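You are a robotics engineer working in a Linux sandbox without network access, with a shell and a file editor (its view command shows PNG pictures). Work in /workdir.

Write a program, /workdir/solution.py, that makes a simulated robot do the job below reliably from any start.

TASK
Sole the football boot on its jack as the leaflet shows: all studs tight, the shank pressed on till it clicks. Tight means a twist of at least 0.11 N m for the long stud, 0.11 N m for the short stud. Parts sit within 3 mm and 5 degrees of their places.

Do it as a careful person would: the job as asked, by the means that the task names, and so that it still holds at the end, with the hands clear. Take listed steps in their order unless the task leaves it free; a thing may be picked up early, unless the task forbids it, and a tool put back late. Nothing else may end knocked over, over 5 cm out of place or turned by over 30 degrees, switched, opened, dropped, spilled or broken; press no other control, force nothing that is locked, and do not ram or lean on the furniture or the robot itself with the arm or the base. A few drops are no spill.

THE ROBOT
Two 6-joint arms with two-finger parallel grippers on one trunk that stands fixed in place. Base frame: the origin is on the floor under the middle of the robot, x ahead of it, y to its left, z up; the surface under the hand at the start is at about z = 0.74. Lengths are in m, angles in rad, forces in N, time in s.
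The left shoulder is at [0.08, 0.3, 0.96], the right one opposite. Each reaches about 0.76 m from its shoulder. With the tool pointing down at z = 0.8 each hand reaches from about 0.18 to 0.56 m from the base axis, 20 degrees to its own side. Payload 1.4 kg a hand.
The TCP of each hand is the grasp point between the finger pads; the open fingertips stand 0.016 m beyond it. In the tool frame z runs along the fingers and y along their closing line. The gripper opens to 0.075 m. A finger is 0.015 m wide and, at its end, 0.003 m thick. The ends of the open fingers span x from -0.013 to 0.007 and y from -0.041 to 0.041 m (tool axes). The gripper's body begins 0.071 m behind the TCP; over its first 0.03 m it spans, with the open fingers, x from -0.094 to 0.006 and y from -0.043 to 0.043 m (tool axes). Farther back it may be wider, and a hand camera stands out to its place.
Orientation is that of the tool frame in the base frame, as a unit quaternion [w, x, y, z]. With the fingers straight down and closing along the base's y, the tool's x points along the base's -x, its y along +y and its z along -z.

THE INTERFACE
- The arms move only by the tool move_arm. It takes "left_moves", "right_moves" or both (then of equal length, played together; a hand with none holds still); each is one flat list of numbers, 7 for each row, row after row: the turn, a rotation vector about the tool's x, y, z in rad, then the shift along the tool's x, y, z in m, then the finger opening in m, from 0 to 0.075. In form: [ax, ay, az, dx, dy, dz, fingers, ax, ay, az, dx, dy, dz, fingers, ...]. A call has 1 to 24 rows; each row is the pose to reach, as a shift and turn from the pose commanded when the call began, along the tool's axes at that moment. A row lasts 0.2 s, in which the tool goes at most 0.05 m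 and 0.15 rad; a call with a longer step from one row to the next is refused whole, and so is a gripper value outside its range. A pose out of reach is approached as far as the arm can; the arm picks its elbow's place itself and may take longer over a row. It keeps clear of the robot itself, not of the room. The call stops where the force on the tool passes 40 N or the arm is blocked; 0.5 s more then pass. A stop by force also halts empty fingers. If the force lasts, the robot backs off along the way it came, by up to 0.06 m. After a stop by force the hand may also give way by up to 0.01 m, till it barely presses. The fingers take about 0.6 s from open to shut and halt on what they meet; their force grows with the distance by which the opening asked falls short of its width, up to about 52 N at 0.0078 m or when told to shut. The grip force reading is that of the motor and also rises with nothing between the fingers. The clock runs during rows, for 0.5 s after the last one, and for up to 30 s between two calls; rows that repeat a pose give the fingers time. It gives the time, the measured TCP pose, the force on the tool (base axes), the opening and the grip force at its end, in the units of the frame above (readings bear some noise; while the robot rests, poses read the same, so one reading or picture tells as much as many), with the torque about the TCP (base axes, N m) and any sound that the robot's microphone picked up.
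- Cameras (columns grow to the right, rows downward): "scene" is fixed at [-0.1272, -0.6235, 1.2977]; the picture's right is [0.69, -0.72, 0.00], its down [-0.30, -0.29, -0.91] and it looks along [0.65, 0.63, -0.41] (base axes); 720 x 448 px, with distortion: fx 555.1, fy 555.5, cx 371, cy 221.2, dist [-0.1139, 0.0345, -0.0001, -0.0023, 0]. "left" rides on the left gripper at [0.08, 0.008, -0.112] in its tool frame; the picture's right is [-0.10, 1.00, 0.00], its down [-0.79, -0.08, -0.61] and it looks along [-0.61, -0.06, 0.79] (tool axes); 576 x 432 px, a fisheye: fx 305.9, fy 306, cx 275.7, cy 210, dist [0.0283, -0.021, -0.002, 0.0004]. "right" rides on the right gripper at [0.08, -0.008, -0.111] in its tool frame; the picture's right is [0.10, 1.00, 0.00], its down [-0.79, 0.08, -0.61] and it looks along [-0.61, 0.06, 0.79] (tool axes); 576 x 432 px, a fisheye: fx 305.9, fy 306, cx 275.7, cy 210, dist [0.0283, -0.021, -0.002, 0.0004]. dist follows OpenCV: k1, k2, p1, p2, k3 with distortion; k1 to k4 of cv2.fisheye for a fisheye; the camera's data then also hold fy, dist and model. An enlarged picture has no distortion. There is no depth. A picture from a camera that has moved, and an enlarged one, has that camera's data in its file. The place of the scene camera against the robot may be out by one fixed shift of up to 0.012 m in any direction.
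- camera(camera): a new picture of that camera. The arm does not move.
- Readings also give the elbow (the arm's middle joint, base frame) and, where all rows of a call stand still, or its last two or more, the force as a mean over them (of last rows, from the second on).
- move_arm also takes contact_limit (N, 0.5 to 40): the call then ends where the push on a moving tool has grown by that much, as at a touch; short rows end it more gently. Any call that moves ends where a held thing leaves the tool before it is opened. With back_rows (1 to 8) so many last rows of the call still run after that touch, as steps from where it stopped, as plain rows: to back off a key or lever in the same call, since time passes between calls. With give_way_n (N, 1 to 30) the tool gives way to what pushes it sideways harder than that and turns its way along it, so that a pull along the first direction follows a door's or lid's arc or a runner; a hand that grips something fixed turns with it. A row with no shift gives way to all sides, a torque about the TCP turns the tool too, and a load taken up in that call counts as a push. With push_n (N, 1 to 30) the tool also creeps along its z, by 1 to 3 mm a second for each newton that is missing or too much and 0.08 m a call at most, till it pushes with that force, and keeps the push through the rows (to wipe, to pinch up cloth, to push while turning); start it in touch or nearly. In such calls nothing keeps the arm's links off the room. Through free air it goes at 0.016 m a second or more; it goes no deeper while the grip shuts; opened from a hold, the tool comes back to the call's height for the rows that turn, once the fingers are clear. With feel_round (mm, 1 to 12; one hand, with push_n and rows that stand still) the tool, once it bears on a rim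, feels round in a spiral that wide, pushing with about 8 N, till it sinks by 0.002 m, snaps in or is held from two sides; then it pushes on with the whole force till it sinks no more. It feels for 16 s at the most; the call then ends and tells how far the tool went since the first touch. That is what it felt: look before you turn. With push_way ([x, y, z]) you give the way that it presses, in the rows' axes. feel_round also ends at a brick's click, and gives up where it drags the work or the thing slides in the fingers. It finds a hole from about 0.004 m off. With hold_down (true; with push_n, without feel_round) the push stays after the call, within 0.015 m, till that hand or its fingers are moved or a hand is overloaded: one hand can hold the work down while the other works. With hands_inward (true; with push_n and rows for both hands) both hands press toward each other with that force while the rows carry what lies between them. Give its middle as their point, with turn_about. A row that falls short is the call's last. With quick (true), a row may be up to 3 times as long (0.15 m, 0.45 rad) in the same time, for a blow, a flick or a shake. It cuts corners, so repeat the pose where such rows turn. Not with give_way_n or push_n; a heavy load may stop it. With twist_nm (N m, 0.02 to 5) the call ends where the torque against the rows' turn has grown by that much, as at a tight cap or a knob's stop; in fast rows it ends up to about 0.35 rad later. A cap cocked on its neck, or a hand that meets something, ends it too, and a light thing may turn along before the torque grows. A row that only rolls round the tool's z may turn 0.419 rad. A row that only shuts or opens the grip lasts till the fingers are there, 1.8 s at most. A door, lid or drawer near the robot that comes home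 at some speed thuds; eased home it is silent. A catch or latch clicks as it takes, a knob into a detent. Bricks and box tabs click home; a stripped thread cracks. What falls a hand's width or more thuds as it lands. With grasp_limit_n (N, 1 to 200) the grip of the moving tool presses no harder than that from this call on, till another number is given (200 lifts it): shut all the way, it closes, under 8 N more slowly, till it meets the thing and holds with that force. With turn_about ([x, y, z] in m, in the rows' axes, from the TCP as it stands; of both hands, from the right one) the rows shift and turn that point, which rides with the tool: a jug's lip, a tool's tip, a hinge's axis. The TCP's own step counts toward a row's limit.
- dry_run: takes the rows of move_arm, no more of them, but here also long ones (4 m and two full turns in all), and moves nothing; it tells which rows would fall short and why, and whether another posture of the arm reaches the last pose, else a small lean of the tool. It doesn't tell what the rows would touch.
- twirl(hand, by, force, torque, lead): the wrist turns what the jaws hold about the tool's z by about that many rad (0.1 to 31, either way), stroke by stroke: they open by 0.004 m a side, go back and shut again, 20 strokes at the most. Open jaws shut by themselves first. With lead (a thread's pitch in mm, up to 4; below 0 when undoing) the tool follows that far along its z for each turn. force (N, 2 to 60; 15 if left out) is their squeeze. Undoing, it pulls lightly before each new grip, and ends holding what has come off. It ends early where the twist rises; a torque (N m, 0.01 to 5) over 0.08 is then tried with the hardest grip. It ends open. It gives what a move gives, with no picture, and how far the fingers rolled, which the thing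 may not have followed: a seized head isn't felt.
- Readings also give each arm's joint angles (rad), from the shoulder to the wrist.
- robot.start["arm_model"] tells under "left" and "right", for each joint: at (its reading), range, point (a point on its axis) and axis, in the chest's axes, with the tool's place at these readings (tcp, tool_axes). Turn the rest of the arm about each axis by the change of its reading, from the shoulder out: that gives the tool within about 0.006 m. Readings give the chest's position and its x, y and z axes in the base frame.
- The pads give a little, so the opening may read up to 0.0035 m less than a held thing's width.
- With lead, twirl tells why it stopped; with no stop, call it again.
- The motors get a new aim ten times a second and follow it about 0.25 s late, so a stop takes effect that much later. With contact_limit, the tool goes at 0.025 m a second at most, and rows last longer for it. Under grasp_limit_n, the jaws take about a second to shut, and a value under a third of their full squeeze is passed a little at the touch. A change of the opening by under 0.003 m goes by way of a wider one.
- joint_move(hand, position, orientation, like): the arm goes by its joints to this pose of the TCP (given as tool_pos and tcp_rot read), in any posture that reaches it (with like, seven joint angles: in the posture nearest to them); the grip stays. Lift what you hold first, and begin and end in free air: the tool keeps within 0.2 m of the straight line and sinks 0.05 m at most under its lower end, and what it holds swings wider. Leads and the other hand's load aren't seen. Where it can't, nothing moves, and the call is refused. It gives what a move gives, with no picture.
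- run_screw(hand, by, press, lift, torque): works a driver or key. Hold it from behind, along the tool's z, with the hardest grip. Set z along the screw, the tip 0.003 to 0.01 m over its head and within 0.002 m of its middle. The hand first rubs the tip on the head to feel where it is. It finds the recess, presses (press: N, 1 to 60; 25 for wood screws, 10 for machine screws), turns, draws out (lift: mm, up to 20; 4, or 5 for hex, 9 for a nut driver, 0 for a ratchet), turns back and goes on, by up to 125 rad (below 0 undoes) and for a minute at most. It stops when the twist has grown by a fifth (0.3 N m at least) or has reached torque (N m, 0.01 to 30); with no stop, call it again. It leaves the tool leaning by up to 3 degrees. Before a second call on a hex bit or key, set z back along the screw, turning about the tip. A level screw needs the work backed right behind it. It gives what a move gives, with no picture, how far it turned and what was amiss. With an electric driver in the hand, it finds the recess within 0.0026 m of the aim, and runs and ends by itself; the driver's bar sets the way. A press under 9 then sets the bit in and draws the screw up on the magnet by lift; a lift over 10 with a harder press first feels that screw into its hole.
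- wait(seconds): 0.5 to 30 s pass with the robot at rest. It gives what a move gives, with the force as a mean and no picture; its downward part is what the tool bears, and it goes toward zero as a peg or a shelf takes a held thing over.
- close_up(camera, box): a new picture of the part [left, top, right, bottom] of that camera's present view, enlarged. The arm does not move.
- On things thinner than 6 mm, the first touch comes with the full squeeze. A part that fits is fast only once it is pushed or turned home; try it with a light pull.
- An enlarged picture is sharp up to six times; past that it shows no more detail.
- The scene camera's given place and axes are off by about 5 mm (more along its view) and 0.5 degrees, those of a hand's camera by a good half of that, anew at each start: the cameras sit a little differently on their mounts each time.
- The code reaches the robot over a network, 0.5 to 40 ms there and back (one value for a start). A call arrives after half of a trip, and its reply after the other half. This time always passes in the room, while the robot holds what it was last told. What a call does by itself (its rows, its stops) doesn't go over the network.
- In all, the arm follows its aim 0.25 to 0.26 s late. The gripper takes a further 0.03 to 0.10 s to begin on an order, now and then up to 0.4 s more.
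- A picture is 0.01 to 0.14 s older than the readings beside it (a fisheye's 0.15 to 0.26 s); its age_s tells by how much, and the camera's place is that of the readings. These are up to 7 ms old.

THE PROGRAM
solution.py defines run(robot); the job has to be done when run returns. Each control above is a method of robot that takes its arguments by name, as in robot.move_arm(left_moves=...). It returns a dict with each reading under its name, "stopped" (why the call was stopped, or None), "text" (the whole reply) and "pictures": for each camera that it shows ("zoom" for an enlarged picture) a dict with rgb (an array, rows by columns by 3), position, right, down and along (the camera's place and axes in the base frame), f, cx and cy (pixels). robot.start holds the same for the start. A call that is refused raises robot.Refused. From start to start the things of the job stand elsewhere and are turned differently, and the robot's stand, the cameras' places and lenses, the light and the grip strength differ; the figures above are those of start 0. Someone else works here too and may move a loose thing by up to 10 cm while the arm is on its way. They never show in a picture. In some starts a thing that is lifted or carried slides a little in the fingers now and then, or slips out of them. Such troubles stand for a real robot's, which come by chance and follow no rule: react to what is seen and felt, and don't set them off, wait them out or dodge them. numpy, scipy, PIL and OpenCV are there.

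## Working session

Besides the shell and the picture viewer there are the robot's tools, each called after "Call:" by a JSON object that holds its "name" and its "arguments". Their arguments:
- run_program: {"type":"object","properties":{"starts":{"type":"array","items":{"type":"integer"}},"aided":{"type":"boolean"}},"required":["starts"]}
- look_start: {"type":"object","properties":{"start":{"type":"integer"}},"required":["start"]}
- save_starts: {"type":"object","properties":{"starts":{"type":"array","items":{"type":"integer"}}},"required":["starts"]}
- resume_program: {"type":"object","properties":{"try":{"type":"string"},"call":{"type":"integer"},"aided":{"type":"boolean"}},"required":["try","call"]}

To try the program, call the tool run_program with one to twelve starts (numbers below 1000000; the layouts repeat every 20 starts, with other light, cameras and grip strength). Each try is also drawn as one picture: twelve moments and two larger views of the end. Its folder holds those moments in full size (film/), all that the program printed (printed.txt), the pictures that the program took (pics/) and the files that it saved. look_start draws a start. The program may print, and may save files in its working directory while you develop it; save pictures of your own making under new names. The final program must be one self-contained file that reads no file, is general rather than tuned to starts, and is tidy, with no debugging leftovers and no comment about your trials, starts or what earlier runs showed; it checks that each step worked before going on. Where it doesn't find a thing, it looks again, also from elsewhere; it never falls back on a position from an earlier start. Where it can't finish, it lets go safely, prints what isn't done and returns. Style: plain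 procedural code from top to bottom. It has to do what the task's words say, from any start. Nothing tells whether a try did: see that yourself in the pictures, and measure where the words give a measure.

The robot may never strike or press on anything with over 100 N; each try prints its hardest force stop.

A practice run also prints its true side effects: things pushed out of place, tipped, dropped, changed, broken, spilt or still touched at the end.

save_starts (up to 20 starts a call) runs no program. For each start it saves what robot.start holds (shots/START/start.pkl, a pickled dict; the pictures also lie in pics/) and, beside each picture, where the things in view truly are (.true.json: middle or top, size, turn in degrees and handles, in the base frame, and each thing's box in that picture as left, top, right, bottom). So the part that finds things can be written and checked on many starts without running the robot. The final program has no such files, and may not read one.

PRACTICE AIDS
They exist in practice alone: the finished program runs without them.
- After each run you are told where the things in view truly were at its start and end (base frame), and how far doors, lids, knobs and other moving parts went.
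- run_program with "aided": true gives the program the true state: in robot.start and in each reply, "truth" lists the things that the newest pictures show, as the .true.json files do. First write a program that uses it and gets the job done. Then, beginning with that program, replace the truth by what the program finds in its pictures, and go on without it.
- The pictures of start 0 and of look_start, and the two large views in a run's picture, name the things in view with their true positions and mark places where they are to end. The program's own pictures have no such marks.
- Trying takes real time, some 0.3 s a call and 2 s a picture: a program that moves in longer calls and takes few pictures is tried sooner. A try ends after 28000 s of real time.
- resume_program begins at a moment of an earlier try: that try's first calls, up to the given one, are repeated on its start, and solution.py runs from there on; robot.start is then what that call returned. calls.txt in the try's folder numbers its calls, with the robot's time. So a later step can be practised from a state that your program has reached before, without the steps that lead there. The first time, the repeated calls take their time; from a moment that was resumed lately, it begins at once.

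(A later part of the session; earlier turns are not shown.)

```bash
cd /workdir && ls src && wc -l src/* && cat src/a_core.py
```

```text
a_core.py
b_cam.py
c_boot.py
d_plate.py
e_holder.py
f_stud.py
g_shank.py
h_way.py
i_plate.py
j_stud.py
z_dev.py
  259 src/a_core.py
  390 src/b_cam.py
   38 src/c_boot.py
   67 src/d_plate.py
   52 src/e_holder.py
   15 src/f_stud.py
   25 src/g_shank.py
   93 src/h_way.py
   79 src/i_plate.py
  250 src/j_stud.py
   40 src/z_dev.py
 1308 total
from itertools import product

import numpy as np
import cv2
from scipy import ndimage as ndi
from scipy.interpolate import CubicSpline
from scipy.spatial.transform import Rotation

HANDS = ("left", "right")
OTHER = {"left": "right", "right": "left"}
SIDE = {"left": 1, "right": -1}
JOINTS = [0, 1, 3, 4, 5, 6]          # the third entry of the readings is no joint
OPEN = 0.075
S = {}                               # robot, newest readings, commands, calibration


class Failed(Exception):
    """A step that could not be done."""


# ---------------------------------------------------------------- poses

def rot(v):
    return cv2.Rodrigues(np.asarray(v, float))[0]


def rotvec(R):
    return Rotation.from_matrix(R).as_rotvec()


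def frame(R=np.eye(3), t=(0, 0, 0)):
    T = np.eye(4)
    T[:3, :3], T[:3, 3] = R, t
    return T


def shift(x=0.0, y=0.0, z=0.0):
    return frame(t=(x, y, z))


def spin(degrees):
    return frame(rot([0, 0, np.radians(degrees)]))


def inv(T):
    return frame(T[:3, :3].T, -T[:3, :3].T @ T[:3, 3])


def apply(T, X):
    return np.asarray(X, float) @ T[:3, :3].T + T[:3, 3]


def unit(v):
    return v / np.maximum(np.linalg.norm(v, axis=-1, keepdims=True), 1e-12)


def heading(T):
    return np.degrees(np.arctan2(T[1, 0], T[0, 0]))


def gap(A, B):
    """Shift and turn that lead from pose A to pose B, in the outer axes."""
    return np.r_[B[:3, 3] - A[:3, 3], rotvec(B[:3, :3] @ A[:3, :3].T)]


def nudge(T, d):
    return frame(rot(d[3:]) @ T[:3, :3], T[:3, 3] + d[:3])


def upright(W, X):
    """Frame at the point X of a thing, with the thing's up and the base's heading."""
    return W @ shift(*X) @ spin(-heading(W))


def leaning(yaw, lean):
    """Tool axes with the fingers down, leaning forward (degrees) towards the heading yaw."""
    return spin(yaw) @ frame(rot([0, -np.radians(lean), 0]) @ np.diag([-1.0, 1.0, -1.0]))


def tool_at(point, yaw, lean):
    return shift(*point) @ leaning(yaw, lean)


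CORNER = np.array([0.006, 0, 0.0157])     # the lowest point of the leaning fingers, in the tool's axes
CAMERA = np.array([0.08, 0, -0.1115])


def corner_at(point, yaw, lean):
    return tool_at(point, yaw, lean) @ shift(*-CORNER)


def viewing(point, yaw, elevation, distance):
    """Tool pose whose camera sees the point from this side and height, clear of the fingers."""
    away = spin(yaw)[:3, :3] @ rot([0, np.radians(elevation), 0]) @ [-distance, 0, 0]
    return tool_at(np.asarray(point) + away, yaw, 70 - elevation) @ shift(*-CAMERA)


# ---------------------------------------------------------------- arm model

def forward(hand, q):
    """Tool pose and Jacobian at these six joint angles."""
    m = S["arm"][hand]
    R, t, axes, points = np.eye(3), np.zeros(3), [], []
    for angle, i in zip(q, JOINTS):
        a, p = np.array(m["axis"][i]), np.array(m["point"][i])
        axes.append(R @ a)
        points.append(R @ p + t)
        turn = rot(a * (angle - m["at"][i]))
        t, R = t + R @ (p - turn @ p), R @ turn
    tcp = R @ m["tcp"] + t
    C = S["chest"][:3, :3]
    J = np.c_[np.cross(axes, tcp - np.array(points)) @ C.T, np.array(axes) @ C.T].T
    return S["chest"] @ frame(R @ np.array(m["tool_axes"]).T, tcp), J


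def solve(hand, T, q=None):
    """Joint angles for a pose, and the least room left to a joint's end (below 0: out of reach)."""
    m = S["arm"][hand]
    low, high = np.array(m["range"])[JOINTS].T
    low[2] = 0.35                    # keeps the elbow bent
    if q is None:
        q = np.array(m["at"])[JOINTS]
        x, y, _ = apply(inv(S["chest"]), T[:3, 3]) - m["point"][0]
        q[0] = np.arctan2(y, x) * m["axis"][0][2]
    weight = np.array([1, 1, 1, 0.3, 0.3, 0.3])
    for _ in range(30):
        here, J = forward(hand, q)
        e, J = gap(here, T) * weight, J * weight[:, None]
        if np.linalg.norm(e) < 1e-4:
            return q, np.minimum(q - low, high - q).min()
        step = J.T @ np.linalg.solve(J @ J.T + 1e-4 * np.eye(6), e)
        q = np.clip(q + step * min(1, 0.4 / np.abs(step).max()), low, high)
    return q, -np.linalg.norm(e)


def room(hand, T):
    return solve(hand, T)[1]


def bearing(hand, point):
    """Heading in degrees from the hand's shoulder to a point."""
    x, y, _ = point - apply(S["chest"], S["arm"][hand]["point"][0])
    return np.degrees(np.arctan2(y, x))


# ---------------------------------------------------------------- readings and moves

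def tool(hand):
    w, x, y, z = S["read"][hand + "_tcp_rot"]
    return frame(Rotation.from_quat([x, y, z, w]).as_matrix(), S["read"][hand + "_tool_pos"])


def joints(hand):
    return np.array(S["read"][hand + "_joint angles"])[JOINTS]


def width(hand):
    return S["read"][hand + "_gripper_width"]


def begin(robot):
    start = robot.start
    S.update(robot=robot, read=start, arm=start["arm_model"], lens={}, mount={}, eye={}, boot={}, empty=list(range(6)))
    S["chest"] = frame(np.array(start["chest axes"]).T, start["chest position"])
    S["aim"] = {hand: tool(hand) for hand in HANDS}
    S["opening"] = {hand: min(width(hand), OPEN) for hand in HANDS}
    for name, picture in start["pictures"].items():
        S["lens"][name] = {k: v for k, v in picture.items() if k != "rgb"}


def play(hand, poses, opening=None, **options):
    """Sends a row for each pose, with one finger opening or one for each. False if the robot ended the move early."""
    openings = np.broadcast_to(S["opening"][hand] if opening is None else opening, len(poses))
    for first in range(0, len(poses), 24):
        base, rows = inv(S["aim"][hand]), []
        for T, opening in zip(poses[first:first + 24], openings[first:]):
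            D = base @ T
            rows += [*rotvec(D[:3, :3]), *D[:3, 3], opening]
        S["read"] = S["robot"].move_arm(**{hand + "_moves": [float(v) for v in rows]}, **options)
        S["aim"][hand], S["opening"][hand] = T, opening
        trace(hand, options)  # DEV
        if S["read"]["stopped"] or "out of reach" in S["read"]["text"]:
            S["aim"][hand] = tool(hand)
            return False
    return True


def line(A, B, step=0.035, turn=0.13):
    """Poses from A (left out) to B on a straight way."""
    d = gap(A, B)
    n = int(max(1, np.ceil(np.linalg.norm(d[:3]) / step), np.ceil(np.linalg.norm(d[3:]) / turn)))
    return [nudge(A, d * k / n) for k in range(1, n + 1)]


def go(hand, T, opening=None, step=0.035, rest=1, **options):
    return play(hand, line(S["aim"][hand], T, step) + [T] * rest, opening, **options)


def lift(hand, height, step=0.01, rest=0):
    return go(hand, shift(z=height) @ S["aim"][hand], step=step, rest=rest)


def fingers(hand, opening):
    play(hand, [S["aim"][hand]] * 2, opening)


def pause(seconds=0.5):
    S["read"] = S["robot"].wait(seconds=seconds)


SLACK = np.array([0.024, 0.024, 0.026, 0.026, 0.028, 0.028])     # rad: what takes up a joint's friction and play
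RUN_UP = 0.016


def run_up(hand, T):
    """The step back from above T after which every joint turns as it does on the way down."""
    J = forward(hand, solve(hand, T, joints(hand))[0])[1]
    up = np.linalg.solve(J, [0, 0, RUN_UP, 0, 0, 0])
    back = J @ (np.sign(up) * np.maximum(np.abs(up), SLACK) - up)
    back[2] = max(back[2], 0)
    return back


def come_down(hand, T, back):
    """Comes to the command T from above, by way of the step back, so that the joints' friction always acts alike."""
    way = [nudge(shift(z=RUN_UP * part) @ T, back * part ** 2) for part in (1, 0.8, 0.6, 0.4, 0.2, 0.07, 0, 0, 0, 0)]
    risen = S["aim"][hand].copy()
    risen[2, 3] = max(risen[2, 3], T[2, 3] + 0.7 * RUN_UP)
    first = line(S["aim"][hand], risen) if risen[2, 3] > S["aim"][hand][2, 3] else []
    return play(hand, first + line(risen, way[0]) + way[1:])


def corrected(hand, T):
    """The command that brings the reading to T, if the arm trails it as it does now."""
    return nudge(T, gap(tool(hand), S["aim"][hand]))


def steer(hand, target, within, above=0.0, tries=6):
    """Looks and corrects until the tool stands at target(), the pose that a new picture calls for.

    The tool keeps this far above that pose until it is in line. Returns its step back, or None if it fails.
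    """
    back = None
    for attempt in range(tries + 1):
        T = target()
        if T is None:
            return None
        miss = gap(tool(hand), T)
        print("   miss", np.round(miss * 1000, 1))  # DEV
        error = max(np.linalg.norm(miss[:3]), np.linalg.norm(miss[3:]) / 15)
        if back is None:
            back = run_up(hand, T)
        elif error < within * (1 if attempt < tries - 1 else 1.6):
            return back
        elif np.linalg.norm(miss[:2]) < 0.004:
            above = 0
        if attempt < tries and not come_down(hand, corrected(hand, shift(z=above) @ T), back):
            return None
    return None
```

```bash
cd /workdir && cat src/b_cam.py
```

```text
# ---------------------------------------------------------------- cameras

def project(lens, X):
    """Pixels of points given in the camera's axes."""
    X = np.asarray(X, float)
    if lens.get("model") == "fisheye":
        r = np.maximum(np.linalg.norm(X[..., :2], axis=-1, keepdims=True), 1e-12)
        a, k = np.arctan2(r, X[..., 2:]), lens["dist"]
        x = X[..., :2] / r * a * np.polyval([k[3], k[2], k[1], k[0], 1], a * a)
    else:
        x = X[..., :2] / np.maximum(X[..., 2:], 1e-6)
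        if lens.get("model") == "radial":
            k, r2 = lens["dist"], np.minimum((x * x).sum(-1, keepdims=True), 4)
            x = x * np.polyval([k[4], k[1], k[0], 1], r2)
    return x * [lens["f"], lens.get("fy", lens["f"])] + [lens["cx"], lens["cy"]] - 0.5


def rays(lens, uv):
    """Unit rays in the camera's axes through these pixels."""
    x = (np.asarray(uv, float) + 0.5 - [lens["cx"], lens["cy"]]) / [lens["f"], lens.get("fy", lens["f"])]
    if lens.get("model") != "fisheye":
        return unit(np.concatenate([x, np.ones_like(x[..., :1])], -1))
    r, k = np.linalg.norm(x, axis=-1, keepdims=True), lens["dist"]
    a = r
    for _ in range(8):
        a = r / np.polyval([k[3], k[2], k[1], k[0], 1], a * a)
    return np.concatenate([unit(x) * np.sin(a), np.cos(a)], -1)


def stated_pose(picture):
    U, _, V = np.linalg.svd(np.array([picture["right"], picture["down"], picture["along"]]).T)
    return frame(U @ V, picture["position"])


LIGHT, YELLOW, WARM, RED = range(4)


def develop(picture, camera):
    """Adds the camera's pose and the colour layers that edges are sought in."""
    r, g, b = cv2.split(picture["rgb"].astype(np.float32))
    layers = [0.3 * r + 0.59 * g + 0.11 * b, np.minimum(r, g) - b, r - b, r - np.maximum(g, b)]
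    picture = dict(picture, camera=camera, T=stated_pose(picture),
                   layers=[cv2.GaussianBlur(a, (0, 0), 0.7) for a in layers])
    if camera in S["eye"]:
        picture["tool"] = picture["T"] @ inv(S["mount"][camera])
        picture["T"] = picture["tool"] @ S["eye"][camera]
        picture["width"] = width(camera)
    return picture


def look(camera):
    picture = develop(S["robot"].camera(camera=camera)["pictures"][camera], camera)
    keep(picture)  # DEV
    return picture


def zoom(hand, point, radius):
    """Enlarged picture of the hand's camera round a point."""
    lens = S["lens"][hand]
    X = apply(inv(tool(hand) @ S["eye"][hand]), point)
    half = np.clip(lens["f"] * radius / np.linalg.norm(X), 40, 150)
    u, v = np.clip(project(lens, X), half, np.array(lens["size"]) - half)
    box = [int(round(a)) for a in (u - half, v - half, u + half, v + half)]
    picture = develop(S["robot"].close_up(camera=hand, box=box)["pictures"]["zoom"], hand)
    keep(picture)  # DEV
    return picture


def pixels(picture, X):
    return project(picture, apply(inv(picture["T"]), X))


def sample(layer, uv):
    return ndi.map_coordinates(layer, [uv[..., 1], uv[..., 0]], order=1, mode="nearest")


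def on_level(picture, uv, z):
    """Points at height z that are seen at these pixels."""
    d, eye = rays(picture, uv) @ picture["T"][:3, :3].T, picture["T"][:3, 3]
    return eye + d * ((z - eye[2]) / np.minimum(d[..., 2:], -1e-3))


# ---------------------------------------------------------------- fitting outlines to pictures
# An outline is an array with one row for each edge point: place (3), tangent (3), outward
# direction (3), colour layer, and the sign of that layer's outward change (0: either).

def outline(X, tangent, outward, layer, sign):
    n = len(X)
    return np.c_[X, unit(np.broadcast_to(tangent, (n, 3))), np.broadcast_to(outward, (n, 3)),
                 np.full(n, layer), np.full(n, sign)]


def segment(a, b, n, outward, layer, sign):
    a, b = np.array(a, float), np.array(b, float)
    return outline(np.linspace(a, b, n), b - a, np.array(outward, float), layer, sign)


def arc(centre, radius, towards, span, layer, sign, n=9):
    """The part of a level circle that lies within span degrees of a direction."""
    a = np.arctan2(towards[1], towards[0]) + np.radians(np.linspace(-span, span, n))
    u = np.c_[np.cos(a), np.sin(a), 0 * a]
    return outline(centre + radius * u, np.cross([0, 0, 1], u), u, layer, sign)


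def silhouette(centre, profile, eye, layer, sign, n=24):
    """Outline of an upright, convex turned body; the profile lists (radius, height)."""
    profile = np.asarray(profile)
    view = unit(centre + np.array([0, 0, profile[:, 1].mean()]) - eye)
    across = unit(np.cross(view, [0, 0, 1]))
    a = (np.arange(n)[:, None] + 0.5) * 2 * np.pi / n
    out = np.cos(a) * across + np.sin(a) * np.cross(view, across)
    k = (np.linalg.norm(out[:, :2], axis=1)[:, None] * profile[:, 0] + out[:, 2:] * profile[:, 1]).argmax(1)
    X = centre + np.c_[unit(out[:, :2]) * profile[k, :1], profile[k, 1]]
    return outline(X, np.cross(view, out), out, layer, sign)


def moved(T, O):
    return np.c_[apply(T, O[:, :3]), O[:, 3:6] @ T[:3, :3].T, O[:, 6:9] @ T[:3, :3].T, O[:, 9:]]


def drawn(picture, O):
    """Pixels and outward pixel normals of an outline given in the base frame."""
    at = pixels(picture, O[:, :3])
    t = unit(pixels(picture, O[:, :3] + 1e-4 * O[:, 3:6]) - at)
    n = np.c_[t[:, 1], -t[:, 0]]
    side = (n * (pixels(picture, O[:, :3] + 1e-4 * O[:, 6:9]) - at)).sum(1)
    return at, n * np.where(side < 0, -1, 1)[:, None]


def find_edges(picture, O, reach, hidden=None):
    """For each point: whether it is in view, whether an edge lies within reach pixels, that edge, its normal."""
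    at, n = drawn(picture, O)
    offsets = np.arange(-reach - 1, reach + 1.01, 0.5)
    uv = at[:, None] + n[:, None] * offsets[:, None]
    rows, columns = picture["rgb"].shape[:2]
    in_view = ((uv > 1) & (uv < [columns - 2, rows - 2])).all((1, 2))
    in_view &= apply(inv(picture["T"]), O[:, :3])[:, 2] > 0.01
    if hidden is not None:
        in_view &= sample(hidden, at) == 0
    profile = np.zeros(uv.shape[:2])
    for layer in set(O[:, 9]):
        profile[O[:, 9] == layer] = sample(picture["layers"][int(layer)], uv[O[:, 9] == layer])
    slope = profile[:, 2:] - profile[:, :-2]
    slope = np.where(O[:, 10:] == 0, np.abs(slope), slope * O[:, 10:])
    peak = (slope[:, 1:-1] >= slope[:, 2:]) & (slope[:, 1:-1] > slope[:, :-2])
    score = peak * slope[:, 1:-1] * np.exp(-0.5 * (offsets[2:-2] / reach) ** 2)
    i, j = np.arange(len(O)), score.argmax(1)
    a, b, c = slope[i, j], slope[i, j + 1], slope[i, j + 2]
    d = offsets[j + 2] + 0.25 * np.clip((a - c) / np.minimum(a - 2 * b + c, -1e-6), -2, 2)
    return in_view, in_view & (score.max(1) > 2), at + n * d[:, None], n


def adjust(found, W, start, slack, tolerance):
    """Least-squares pose from (picture, points, pixels, normals); tolerance is in fisheye pixels."""
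    prior = np.diag(1 / np.array(slack) ** 2)
    for _ in range(4):
        rows, misses = [], []
        for picture, X, edge, n in found:
            scale = np.sqrt(picture["f"] / 300)
            at = pixels(picture, apply(W, X))
            g = np.stack([((pixels(picture, apply(W, X + e)) - at) * n).sum(1) * 1e5 for e in np.eye(3) * 1e-5], 1)
            rows.append(np.c_[g, np.cross(X, g)] / scale)
            misses.append(((edge - at) * n).sum(1) / scale)
        A, miss = np.vstack(rows), np.concatenate(misses)
        weighted = A.T / (1 + (miss / tolerance) ** 2)
        H = weighted @ A + prior
        W = W @ nudge(np.eye(4), np.linalg.solve(H, weighted @ miss - prior @ gap(np.eye(4), inv(start) @ W)))
    return W, miss, np.linalg.inv(H)


FREE = (0.02, 0.02, 0.02, 0.1, 0.1, 0.1)
LEVEL = (0.02, 0.02, 0.02, 0.05, 0.05, 0.1)
NEAR = (0.004, 0.004, 0.004, 0.015, 0.015, 0.015)


def fit(pictures, W, model, reaches=(6, 4, 3, 2, 2), slack=FREE, hide=None):
    """Moves the pose W until the outline model(eye) lies on the pictures' edges.

    slack is how far W may be off, along and about its own axes. Returns the pose, the share of
    the visible points that found their edge, and the pose's covariance in its own axes.
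    """
    start = W
    hidden = [hide(p) if hide else None for p in pictures]
    for reach in reaches:
        found, seen = [], 0
        for picture, mask in zip(pictures, hidden):
            O = model(apply(inv(W), picture["T"][:3, 3]))
            in_view, ok, edge, n = find_edges(picture, moved(W, O), np.ceil(reach * np.sqrt(picture["f"] / 300)), mask)
            found.append((picture, O[ok, :3], edge[ok], n[ok]))
            seen += in_view.sum()
        W, miss, spread = adjust(found, W, start, slack, 0.25 * reach)
    return W, (np.abs(miss) < 1).sum() / max(seen, 12), spread


def contrast(picture, O, steps, side, hide=None):
    """How well an outline lies on edges after each of these pixel steps; side is half an edge's breadth."""
    at, n = drawn(picture, O)
    seen = ((at > 0) & (at < picture["rgb"].shape[1::-1])).all(1)
    if hide:
        seen &= sample(hide(picture), at) == 0
    score = np.zeros(len(steps))
    for layer in set(O[seen, 9]):
        k = seen & (O[:, 9] == layer)
        image, uv = picture["layers"][int(layer)], at[k] + steps[:, None]
        rise = sample(image, uv + side * n[k]) - sample(image, uv - side * n[k])
        score += np.tanh(np.where(O[k, 10] == 0, np.abs(rise), rise * O[k, 10]) / 25).sum(1)
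    return score


def slide(picture, W, model, span, hide=None):
    """Shifts W across the line of sight, by up to span fisheye pixels, to where its outline has most contrast."""
    O = moved(W, model(apply(inv(W), picture["T"][:3, 3])))
    grid = np.linspace(-span, span, 25) * picture["f"] / 300
    steps = np.stack(np.meshgrid(grid, grid), -1).reshape(-1, 2)
    step = steps[contrast(picture, O, steps, max(1.5, grid[1] - grid[0]), hide).argmax()]
    middle = O[:, :3].mean(0)
    away = np.linalg.norm(middle - picture["T"][:3, 3])
    return shift(*apply(picture["T"], rays(picture, pixels(picture, middle) + step) * away) - middle) @ W


def sweep(pictures, W, model, span, hide=None):
    """Shifts a small thing by up to span in space, to where its outline has most contrast in all pictures."""
    grid = np.linspace(-span, span, 21)
    shifts = np.stack(np.meshgrid(grid, grid, grid), -1).reshape(-1, 3)
    score = 0
    for picture in pictures:
        O = moved(W, model(apply(inv(W), picture["T"][:3, 3])))
        scale = picture["f"] / np.linalg.norm(W[:3, 3] - picture["T"][:3, 3])
        steps = pixels(picture, W[:3, 3] + shifts) - pixels(picture, W[:3, 3])
        score = score + contrast(picture, O, steps, max(1.5, scale * (grid[1] - grid[0])), hide)
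    return shift(*shifts[score.argmax()]) @ W


def seen_from(W, picture):
    """The picture with its camera's pose given in the frame W."""
    return dict(picture, T=inv(W) @ picture["T"], tool=inv(W) @ picture["tool"])


def fit_points(picture, W, X, uv, slack=FREE):
    """Moves the pose W until its points X are seen at the pixels uv."""
    found = [(picture, X, uv, np.tile(n, (len(X), 1))) for n in np.eye(2)]
    return adjust(found, W, W, slack, 20)[0]


def match_pattern(points, pattern, within):
    """Pairs (pattern index, point index) of the best match of a flat pattern among points."""
    p, m = points[:, 0] + 1j * points[:, 1], pattern[:, 0] + 1j * pattern[:, 1]
    (i, j), (a, b) = np.nonzero(~np.eye(len(p), dtype=bool)), np.triu_indices(len(m), 1)
    factor = (p[j] - p[i])[:, None] / (m[b] - m[a])
    pair, side = np.nonzero(np.abs(np.abs(factor) - 1) < 0.15)
    if not len(pair):
        return np.zeros((2, 0), int)
    placed = p[i[pair], None] + factor[pair, side, None] * (m - m[a[side], None])
    distance = np.abs(placed[:, :, None] - p)
    best = distance[np.minimum(distance.min(2), within).sum(1).argmin()]
    near = np.nonzero(best.min(1) < within)[0]
    return np.array([near, best.argmin(1)[near]])


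# ---------------------------------------------------------------- the fingers in their own camera

def finger_outline(opening):
    one = np.vstack([segment((0.006, 0.0027, 0.0135), (0.006, 0.00545, -0.002), 10, (0, 1, 0), LIGHT, 1),
                     segment((0.00535, 0.0014, 0.0155), (0.00535, 0.0026, 0.0155), 5, (1, 0, 0), LIGHT, 1),
                     segment((0.004, 0.0003, 0.016), (-0.002, 0.0003, 0.016), 5, (0, -1, 0), LIGHT, 1),
                     segment((-0.005, -0.00055, 0.012), (-0.022, -0.00065, -0.01), 10, (0, -1, 0), LIGHT, 1)])
    one[:, 1] += opening / 2
    return np.vstack([one, one * [1, -1, 1, 1, -1, 1, 1, -1, 1, 1, 1]])


def see_fingers(picture):
    """Shift of the open fingers against their stated place in the camera, and how well they were seen."""
    O = finger_outline(picture["width"])
    steps = np.stack(np.meshgrid(np.arange(-20, 21), np.arange(-20, 21)), -1).reshape(-1, 1, 2)
    light = np.log(picture["layers"][LIGHT] + 10)
    away = apply(picture["tool"], [0, 0, 0.016]) - picture["T"][:3, 3]
    guesses = []
    for depth in np.linspace(-0.015, 0.015, 11):
        W = shift(*unit(away) * depth) @ picture["tool"]
        at, n = drawn(picture, moved(W, O))
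        rise = sample(light, at + steps + 1.5 * n) - sample(light, at + steps - 1.5 * n)
        score = np.clip(rise, -0.25, 0.25).sum(1)
        across = picture["T"][:3, :2] @ steps[score.argmax(), 0] * np.linalg.norm(away) / picture["f"]
        guesses.append((score.max(), shift(*across) @ W))
    guess = max(guesses, key=lambda g: g[0])[1]
    W, share, _ = fit([picture], guess, lambda eye: O, (4, 3, 2, 2), (0.01, 0.01, 0.01, 1e-5, 1e-5, 1e-5))
    return (inv(picture["tool"]) @ W)[:3, 3], share


def paint(mask, picture, X, margin):
    """Marks the convex hull of some points in a mask."""
    uv = cv2.convexHull(np.clip(pixels(picture, X), -4000, 4000).round().astype(np.int32))
    cv2.fillConvexPoly(mask, uv, 1)
    cv2.polylines(mask, [uv], True, 1, int(2 * margin * np.sqrt(picture["f"] / 300)))


FINGER = [[(0.006, 0, 0.016), (0.006, 0.003, 0.016), (-0.003, 0, 0.016), (0.006, 0.0065, -0.006),
           (0.006, -0.0005, -0.006), (-0.02, -0.0005, -0.006)],
          [(0.006, 0.0065, -0.006), (0.006, 0, -0.006), (-0.02, -0.0005, -0.006), (0.006, 0.016, -0.04),
           (0.006, 0, -0.04), (-0.046, 0, -0.04), (0.006, 0.021, -0.062), (-0.062, 0, -0.062)]]


def hand_mask(picture):
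    """Pixels that the camera's own hand covers."""
    mask = np.zeros(picture["rgb"].shape[:2], np.uint8)
    if "tool" in picture:
        for side in (-1, 1):
            for part in FINGER:
                X = (np.array(part) + [0, picture["width"] / 2, 0]) * [1, side, 1]
                paint(mask, picture, apply(picture["tool"], X), 3)
        body = [(x, y, z) for x, z in ((-0.09, -0.058), (0.0, -0.062), (0.012, -0.085), (0.0, -0.13))
                for y in np.linspace(-0.055, 0.055, 5)]
        paint(mask, picture, apply(picture["tool"], body), 3)
    return mask


def track(picture, W, model, span=24, slack=FREE, hide=hand_mask, rough=None):
    """Pose of a thing that is expected near W, and the share of its outline that was found.

    rough is the part of the outline that cannot be mistaken for its neighbour; it is fitted first.
    """
    rough = rough or model
    W = fit([picture], slide(picture, W, rough, span, hide), rough, (9, 6, 4, 3), slack, hide)[0]
    W, share, spread = fit([picture], W, model, (3, 2, 2), slack, hide)
    if VERB[0] > 1: print("  track", picture["camera"], model.__name__, ypr(W), round(share, 2), np.round(np.sqrt(np.diag(spread)) * 1000, 1))  # DEV
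    return W, share


def plan_view(picture, level, centre, half, step):
    """The picture as seen from above on a level square: colours, which of them are known, and their places."""
    grid = np.arange(-half, half, step)
    X = np.dstack([*np.meshgrid(centre[0] + grid, centre[1] + grid), np.full((len(grid),) * 2, level)])
    u, v = cv2.split(pixels(picture, X).astype(np.float32))
    clear = (hand_mask(picture) == 0) & (picture["rgb"].max(2) > 3)
    known = cv2.remap(clear.astype(np.uint8), u, v, cv2.INTER_NEAREST) > 0
    known &= apply(inv(picture["T"]), X)[..., 2] > 0.02
    return cv2.remap(picture["rgb"], u, v, cv2.INTER_LINEAR), known, X


def find_shape(picture, coloured, polygon, level, step, centre=None, half=0.4):
    """Level pose at which a flat shape best covers its colour, and a score of up to 1."""
    if centre is None:
        centre = apply(picture["T"], [0, 0, 0.15])
    rgb, known, X = plan_view(picture, level, centre, half, step)
    evidence = (np.where(coloured(rgb), 1, -1) * known).astype(np.float32)
    n = int(np.linalg.norm(polygon, axis=1).max() / step) + 5
    best = (-1, np.eye(4))
    for yaw in range(0, 360, 4):
        inside = np.zeros((2 * n + 1, 2 * n + 1), np.float32)
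        cv2.fillPoly(inside, [np.round(16 * (apply(spin(yaw), polygon)[:, :2] / step + n)).astype(np.int32)], 1, shift=4)
        border = cv2.dilate(inside, cv2.getStructuringElement(cv2.MORPH_ELLIPSE, (9, 9))) - inside
        scores = cv2.filter2D(evidence, -1, inside / inside.sum() - border / border.sum(), borderType=cv2.BORDER_CONSTANT)
        _, score, _, (column, row) = cv2.minMaxLoc(scores)
        if score / 2 > best[0]:
            best = (score / 2, shift(*X[row, column]) @ spin(yaw))
    return best[1], best[0]


def locate(picture, coloured, polygon, model, level, step, least=0.6):
    """Pose of a flat thing that lies anywhere near this height, or None."""
    guesses = [find_shape(picture, coloured, polygon, level + z, step) for z in (0, -0.014, 0.014)]
    best = (least, None)
    for W, score in guesses:
        if score > 0.3:
            W, share, spread = fit([picture], W, model, (14, 10, 7, 5, 3, 2, 2), LEVEL, hand_mask)
            print(" locate", model.__name__, ypr(W), round(score, 2), round(share, 2), np.sqrt(np.diag(spread)[:3].max()))  # DEV
            if share > best[0] and np.diag(spread)[:3].max() < 0.003 ** 2:
                best = (share, W)
    return best[1]


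def calibrate(hand):
    """Finds where the hand's camera truly sits against the open fingers; they need a plain ground behind them."""
    best, start = (0, np.zeros(3)), S["aim"][hand]
    for x, y in ((0, 0), (-0.05, 0.06), (-0.08, -0.05), (-0.1, 0.13), (0, 0.13)):
        if x or y:
            go(hand, shift(x, y * SIDE[hand], 0.03) @ start, OPEN, rest=3)
        picture = look(hand)
        S["lens"][hand]["size"] = picture["rgb"].shape[1::-1]
        S["mount"][hand] = S["eye"][hand] = inv(tool(hand)) @ stated_pose(picture)
        offset, share = see_fingers(develop(picture, hand))
        print("fingers", hand, np.round(offset * 1000, 1), share)  # DEV
        best = max(best, (share, offset), key=lambda b: b[0])
        if share > 0.86:
            break
    if best[0] < 0.7:
        raise Failed(f"the {hand} camera does not see its fingers")
    S["eye"][hand] = shift(*-best[1]) @ S["mount"][hand]
```

```bash
cd /workdir && cat src/c_boot.py src/d_plate.py src/e_holder.py src/f_stud.py src/g_shank.py
```

```text
# ---------------------------------------------------------------- the boot and its plate
# Both share one frame: x from heel to toe, z up, the origin amid the plate's upper face.

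SOCKETS = np.array([[-97.9, 23.35, 0], [-97.9, -16.4, 0], [33.75, 30.05, 0], [33.75, -24.9, 0],
                    [89.55, 21.0, 0], [89.55, -26.8, 0]]) * 1e-3
SOCKET_PROFILE = np.array([[5.7, -5.7], [5.7, -1.9], [5.3, -0.9], [4.3, -0.5]]) * 1e-3
UP = np.array([0, 0, 1.0])


def socket_outline(eye):
    return np.vstack([part for c in SOCKETS for part in
                      (silhouette(c, SOCKET_PROFILE, eye, YELLOW, -1), arc(c - 0.0006 * UP, 0.00275, eye - c, 170, LIGHT, 1, 18))])


def placed(X, Y):
    """Level pose that brings the points X near the points Y."""
    turn = np.angle(np.vdot((X - X.mean(0)) @ [1, 1j, 0], (Y - Y.mean(0)) @ [1, 1j, 0]), deg=True)
    return shift(*Y.mean(0)) @ spin(turn) @ shift(*-X.mean(0))


def find_sockets(picture, level):
    """Pose of the bare boot from its brass sockets, or None."""
    brass = picture["layers"][YELLOW] > np.maximum(12, 0.24 * picture["rgb"][..., 0])
    _, _, stats, centres = cv2.connectedComponentsWithStats(brass.astype(np.uint8))
    size = 0.0114 * picture["f"] / np.linalg.norm(on_level(picture, centres, level) - picture["T"][:3, 3], axis=1)
    extent = stats[:, 2:4].max(1) / size
    centres = centres[(extent > 0.5) & (extent < 1.8) & (stats[:, 4] > 0.12 * size ** 2) & (size > 6)][:30]
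    for z in level + np.array([0, -0.012, 0.012, -0.024, 0.024]):
        points = on_level(picture, centres, z)
        which, blob = match_pattern(points, SOCKETS, 0.009)
        if len(which) >= 5:
            W = fit_points(picture, placed(SOCKETS[which], points[blob]), SOCKETS[which] - 0.0025 * UP, centres[blob])
            W, share, _ = fit([picture], W, socket_outline, (3, 2, 2), hide=hand_mask)
            if share > 0.4:
                return W
    return None


PLATE_EDGE = np.array([
    (-139.6, 2.8), (-135.8, -11.0), (-125.7, -20.8), (-112.8, -25.6), (-99.4, -27.7), (-86.0, -28.0),
    (-72.5, -26.8), (-59.3, -24.5), (-46.2, -21.6), (-33.0, -19.5), (-20.0, -20.0), (-7.4, -23.5),
    (4.5, -28.9), (16.4, -35.0), (29.1, -40.1), (42.6, -42.6), (56.1, -43.8), (69.4, -45.0),
    (83.1, -44.4), (96.5, -42.5), (109.7, -39.8), (122.6, -35.0), (133.3, -26.8), (138.9, -15.6),
    (139.0, -4.4), (135.1, 6.2), (128.3, 15.8), (118.9, 23.6), (107.8, 30.1), (96.0, 35.4),
    (83.7, 40.0), (71.4, 43.4), (58.6, 45.0), (45.1, 46.2), (32.2, 46.8), (19.2, 45.4),
    (6.2, 42.7), (-7.0, 39.9), (-20.4, 37.9), (-33.8, 36.1), (-47.3, 35.2), (-60.8, 35.1),
    (-74.2, 35.2), (-87.5, 35.3), (-100.7, 34.6), (-113.9, 32.3), (-126.6, 27.2), (-136.3, 16.9)]) * 1e-3
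STRIPES = np.array([(54.67, -36.8, 38.6), (61.65, -37.5, 38.0), (68.63, -38.1, 37.3),
                    (111.48, -32.3, 21.0), (118.45, -29.7, 16.3)]) * 1e-3       # x, and y of both ends
PEGS = np.array([[-51.0, 8.75, 0], [-9.0, 8.75, 0]]) * 1e-3


def ring(corners, n):
    """Points and outward directions along a smooth closed curve through these corners."""
    k = np.arange(len(corners) + 1)
    curve = CubicSpline(k, np.c_[corners, 0 * k[1:]][k % len(corners)], bc_type="periodic")
    at = np.arange(n) * len(corners) / n
    return curve(at), unit(np.cross(curve(at, 1), UP))


def slab(X, out, thickness, rounding, eye, layer, sign):
    """Outline of a flat thing: its upper edge, or the lower one where the side faces the eye."""
    tangent = np.cross(UP, out)
    normal = unit(np.cross(tangent, eye - X))
    normal *= np.sign((normal * out).sum(1))[:, None]
    depth = np.where(((eye - X) * out).sum(1) > 0, thickness - rounding, rounding)
    return outline(X - np.outer(depth, UP) + rounding * (normal - out), tangent, normal, layer, sign)


PLATE_RING = ring(PLATE_EDGE, 160)
STRIPE_EDGES = np.vstack([part for x, low, high in STRIPES for s, end in ((-1, low), (1, high)) for part in (
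    segment((x + s * 0.00118, low + 0.002, 1e-4), (x + s * 0.00118, high - 0.002, 1e-4), 10, (s, 0, 0), LIGHT, 1),
    segment((x - 0.0003, end, 1e-4), (x + 0.0003, end, 1e-4), 2, (0, s, 0), LIGHT, 1))])


def plate_rim(eye):
    return slab(*PLATE_RING, 0.0058, 0.001, eye, YELLOW, -1)


def plate_outline(eye):
    holes = [arc(c - 0.0003 * UP, 0.0067, eye - c, 75, YELLOW, 1) for c in SOCKETS[S["empty"]]]
    return np.vstack([plate_rim(eye), STRIPE_EDGES] + holes)


def sole_outline(eye):
    """The plate on the boot, where the far sides of its holes show as well."""
    holes = [arc(c - 0.0005 * UP, 0.00666, c - eye, 85, LIGHT, 1) for c in SOCKETS[S["empty"]]]
    return np.vstack([plate_outline(eye)] + holes)


def bore_outline(eye):
    """A socket that looks through the plate, about its own middle."""
    return np.vstack([arc(-0.00063 * UP, 0.00277, eye, 100, LIGHT, 1, 16), arc(-0.0008 * UP, 0.0053, -eye, 80, RED, -1, 16)])


def is_yellow(rgb):
    r, g, b = np.moveaxis(rgb.astype(float), -1, 0)
    return (np.minimum(r, g) - b > 0.4 * r + 4) & (g > 0.72 * r)


def find_plate(picture, level):
    """Pose of the plate near this height, or None."""
    return locate(picture, is_yellow, PLATE_RING[0], plate_outline, level, 0.004)


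# ---------------------------------------------------------------- the stud holder
# Its frame lies amid the upper face, x along the long side.

def rounded(length, breadth, radius, n):
    """Points and outward directions round a rectangle with rounded corners."""
    X, out = [], []
    for k in range(4):
        turn = spin(90 * k)[:3, :3]
        a, b = np.array([length, breadth] if k % 2 == 0 else [breadth, length]) / 2 - radius
        side = np.linspace(-b, b, int(n * b / (length + breadth)) + 2)[1:-1]
        arc = np.linspace(0, np.pi / 2, int(2 * n * radius / (length + breadth)) + 2)[1:]
        u = np.vstack([np.tile([1.0, 0, 0], (len(side), 1)), np.c_[np.cos(arc), np.sin(arc), 0 * arc]])
        centres = np.c_[np.full(len(u), a), np.r_[side, np.full(len(arc), b)], np.zeros(len(u))]
        X.append((centres + radius * u) @ turn.T)
        out.append(u @ turn.T)
    return np.vstack(X), np.vstack(out)


HOLDER_RING = rounded(0.15, 0.1, 0.004, 140)
HOLDER_THICK = 0.014
PLACES = np.array([(x, y, 0) for y in (-0.025, 0.025) for x in (-0.05, 0, 0.05)])


def holder_outline(eye):
    return slab(*HOLDER_RING, HOLDER_THICK, 0, eye, WARM, -1)


def is_wood(rgb):
    r, g, b = np.moveaxis(rgb.astype(float), -1, 0)
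    return (r - b > 0.3 * r + 4) & (g > 0.5 * r) & (g < 0.85 * r)


def find_holder(picture, level):
    return locate(picture, is_wood, HOLDER_RING[0], holder_outline, level, 0.004, 0.7)


def studs_on(picture, H):
    """Colour and place of each stud that stands on the holder, or None if the hand hides a place."""
    patch = np.array(list(product((-0.003, 0, 0.003), (-0.003, 0, 0.003), (0.008, 0.011))))
    hidden, studs = hand_mask(picture).astype(float), []
    for X in PLACES:
        uv = pixels(picture, apply(H, X + patch))
        if sample(hidden, uv).mean() > 0.3 or not ((uv > 0) & (uv < hidden.shape[::-1])).all():
            return None
        rgb = np.stack([sample(c, uv) for c in cv2.split(picture["rgb"].astype(np.float32))], 1)
        if np.mean(rgb[:, 1] < 0.45 * rgb[:, 0]) > 0.5:
            studs.append(("red", apply(H, X)))
        elif np.mean(rgb[:, 2] > 0.72 * rgb[:, 0]) > 0.4:
            studs.append(("silver", apply(H, X)))
    return studs


# ---------------------------------------------------------------- the studs
# A stud's frame lies amid its seat, z along its axis; the threaded spigot hangs below.

SPIGOT = 0.006


def spigot_outline(eye):
    across = unit(np.cross(eye, UP))
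    parts = [arc(-SPIGOT * UP, 0.0016, eye, 50, YELLOW, 1, 8)]
    for side in (across, -across):
        parts += [segment(0.00225 * side - 0.0027 * UP, 0.00225 * side - 0.0045 * UP, 8, side, YELLOW, 1),
                  segment(0.00185 * side - 0.0053 * UP, 0.0018 * side - 0.0058 * UP, 3, side, YELLOW, 1)]
    return np.vstack(parts)


# ---------------------------------------------------------------- the shank
# Its frame lies amid the upper face, x along the long side.

SHANK_RING = rounded(0.07, 0.022, 0.008, 70)
SHANK_THICK = 0.008
SHANK_HOLES = np.array([[-0.021, 0, 0], [0.021, 0, 0]])


def shank_rim(eye):
    return slab(*SHANK_RING, SHANK_THICK, 0.0005, eye, LIGHT, 1)


def shank_outline(eye):
    return np.vstack([shank_rim(eye)] + [arc(c, 0.003, eye - c, 160, LIGHT, 1, 12) for c in SHANK_HOLES])


def is_dark(rgb):
    light = rgb.max(2)
    return light < 0.6 * np.median(light[light > 3])


def find_shank(picture, level):
    return locate(picture, is_dark, SHANK_RING[0], shank_outline, level, 0.002, 0.7)
```

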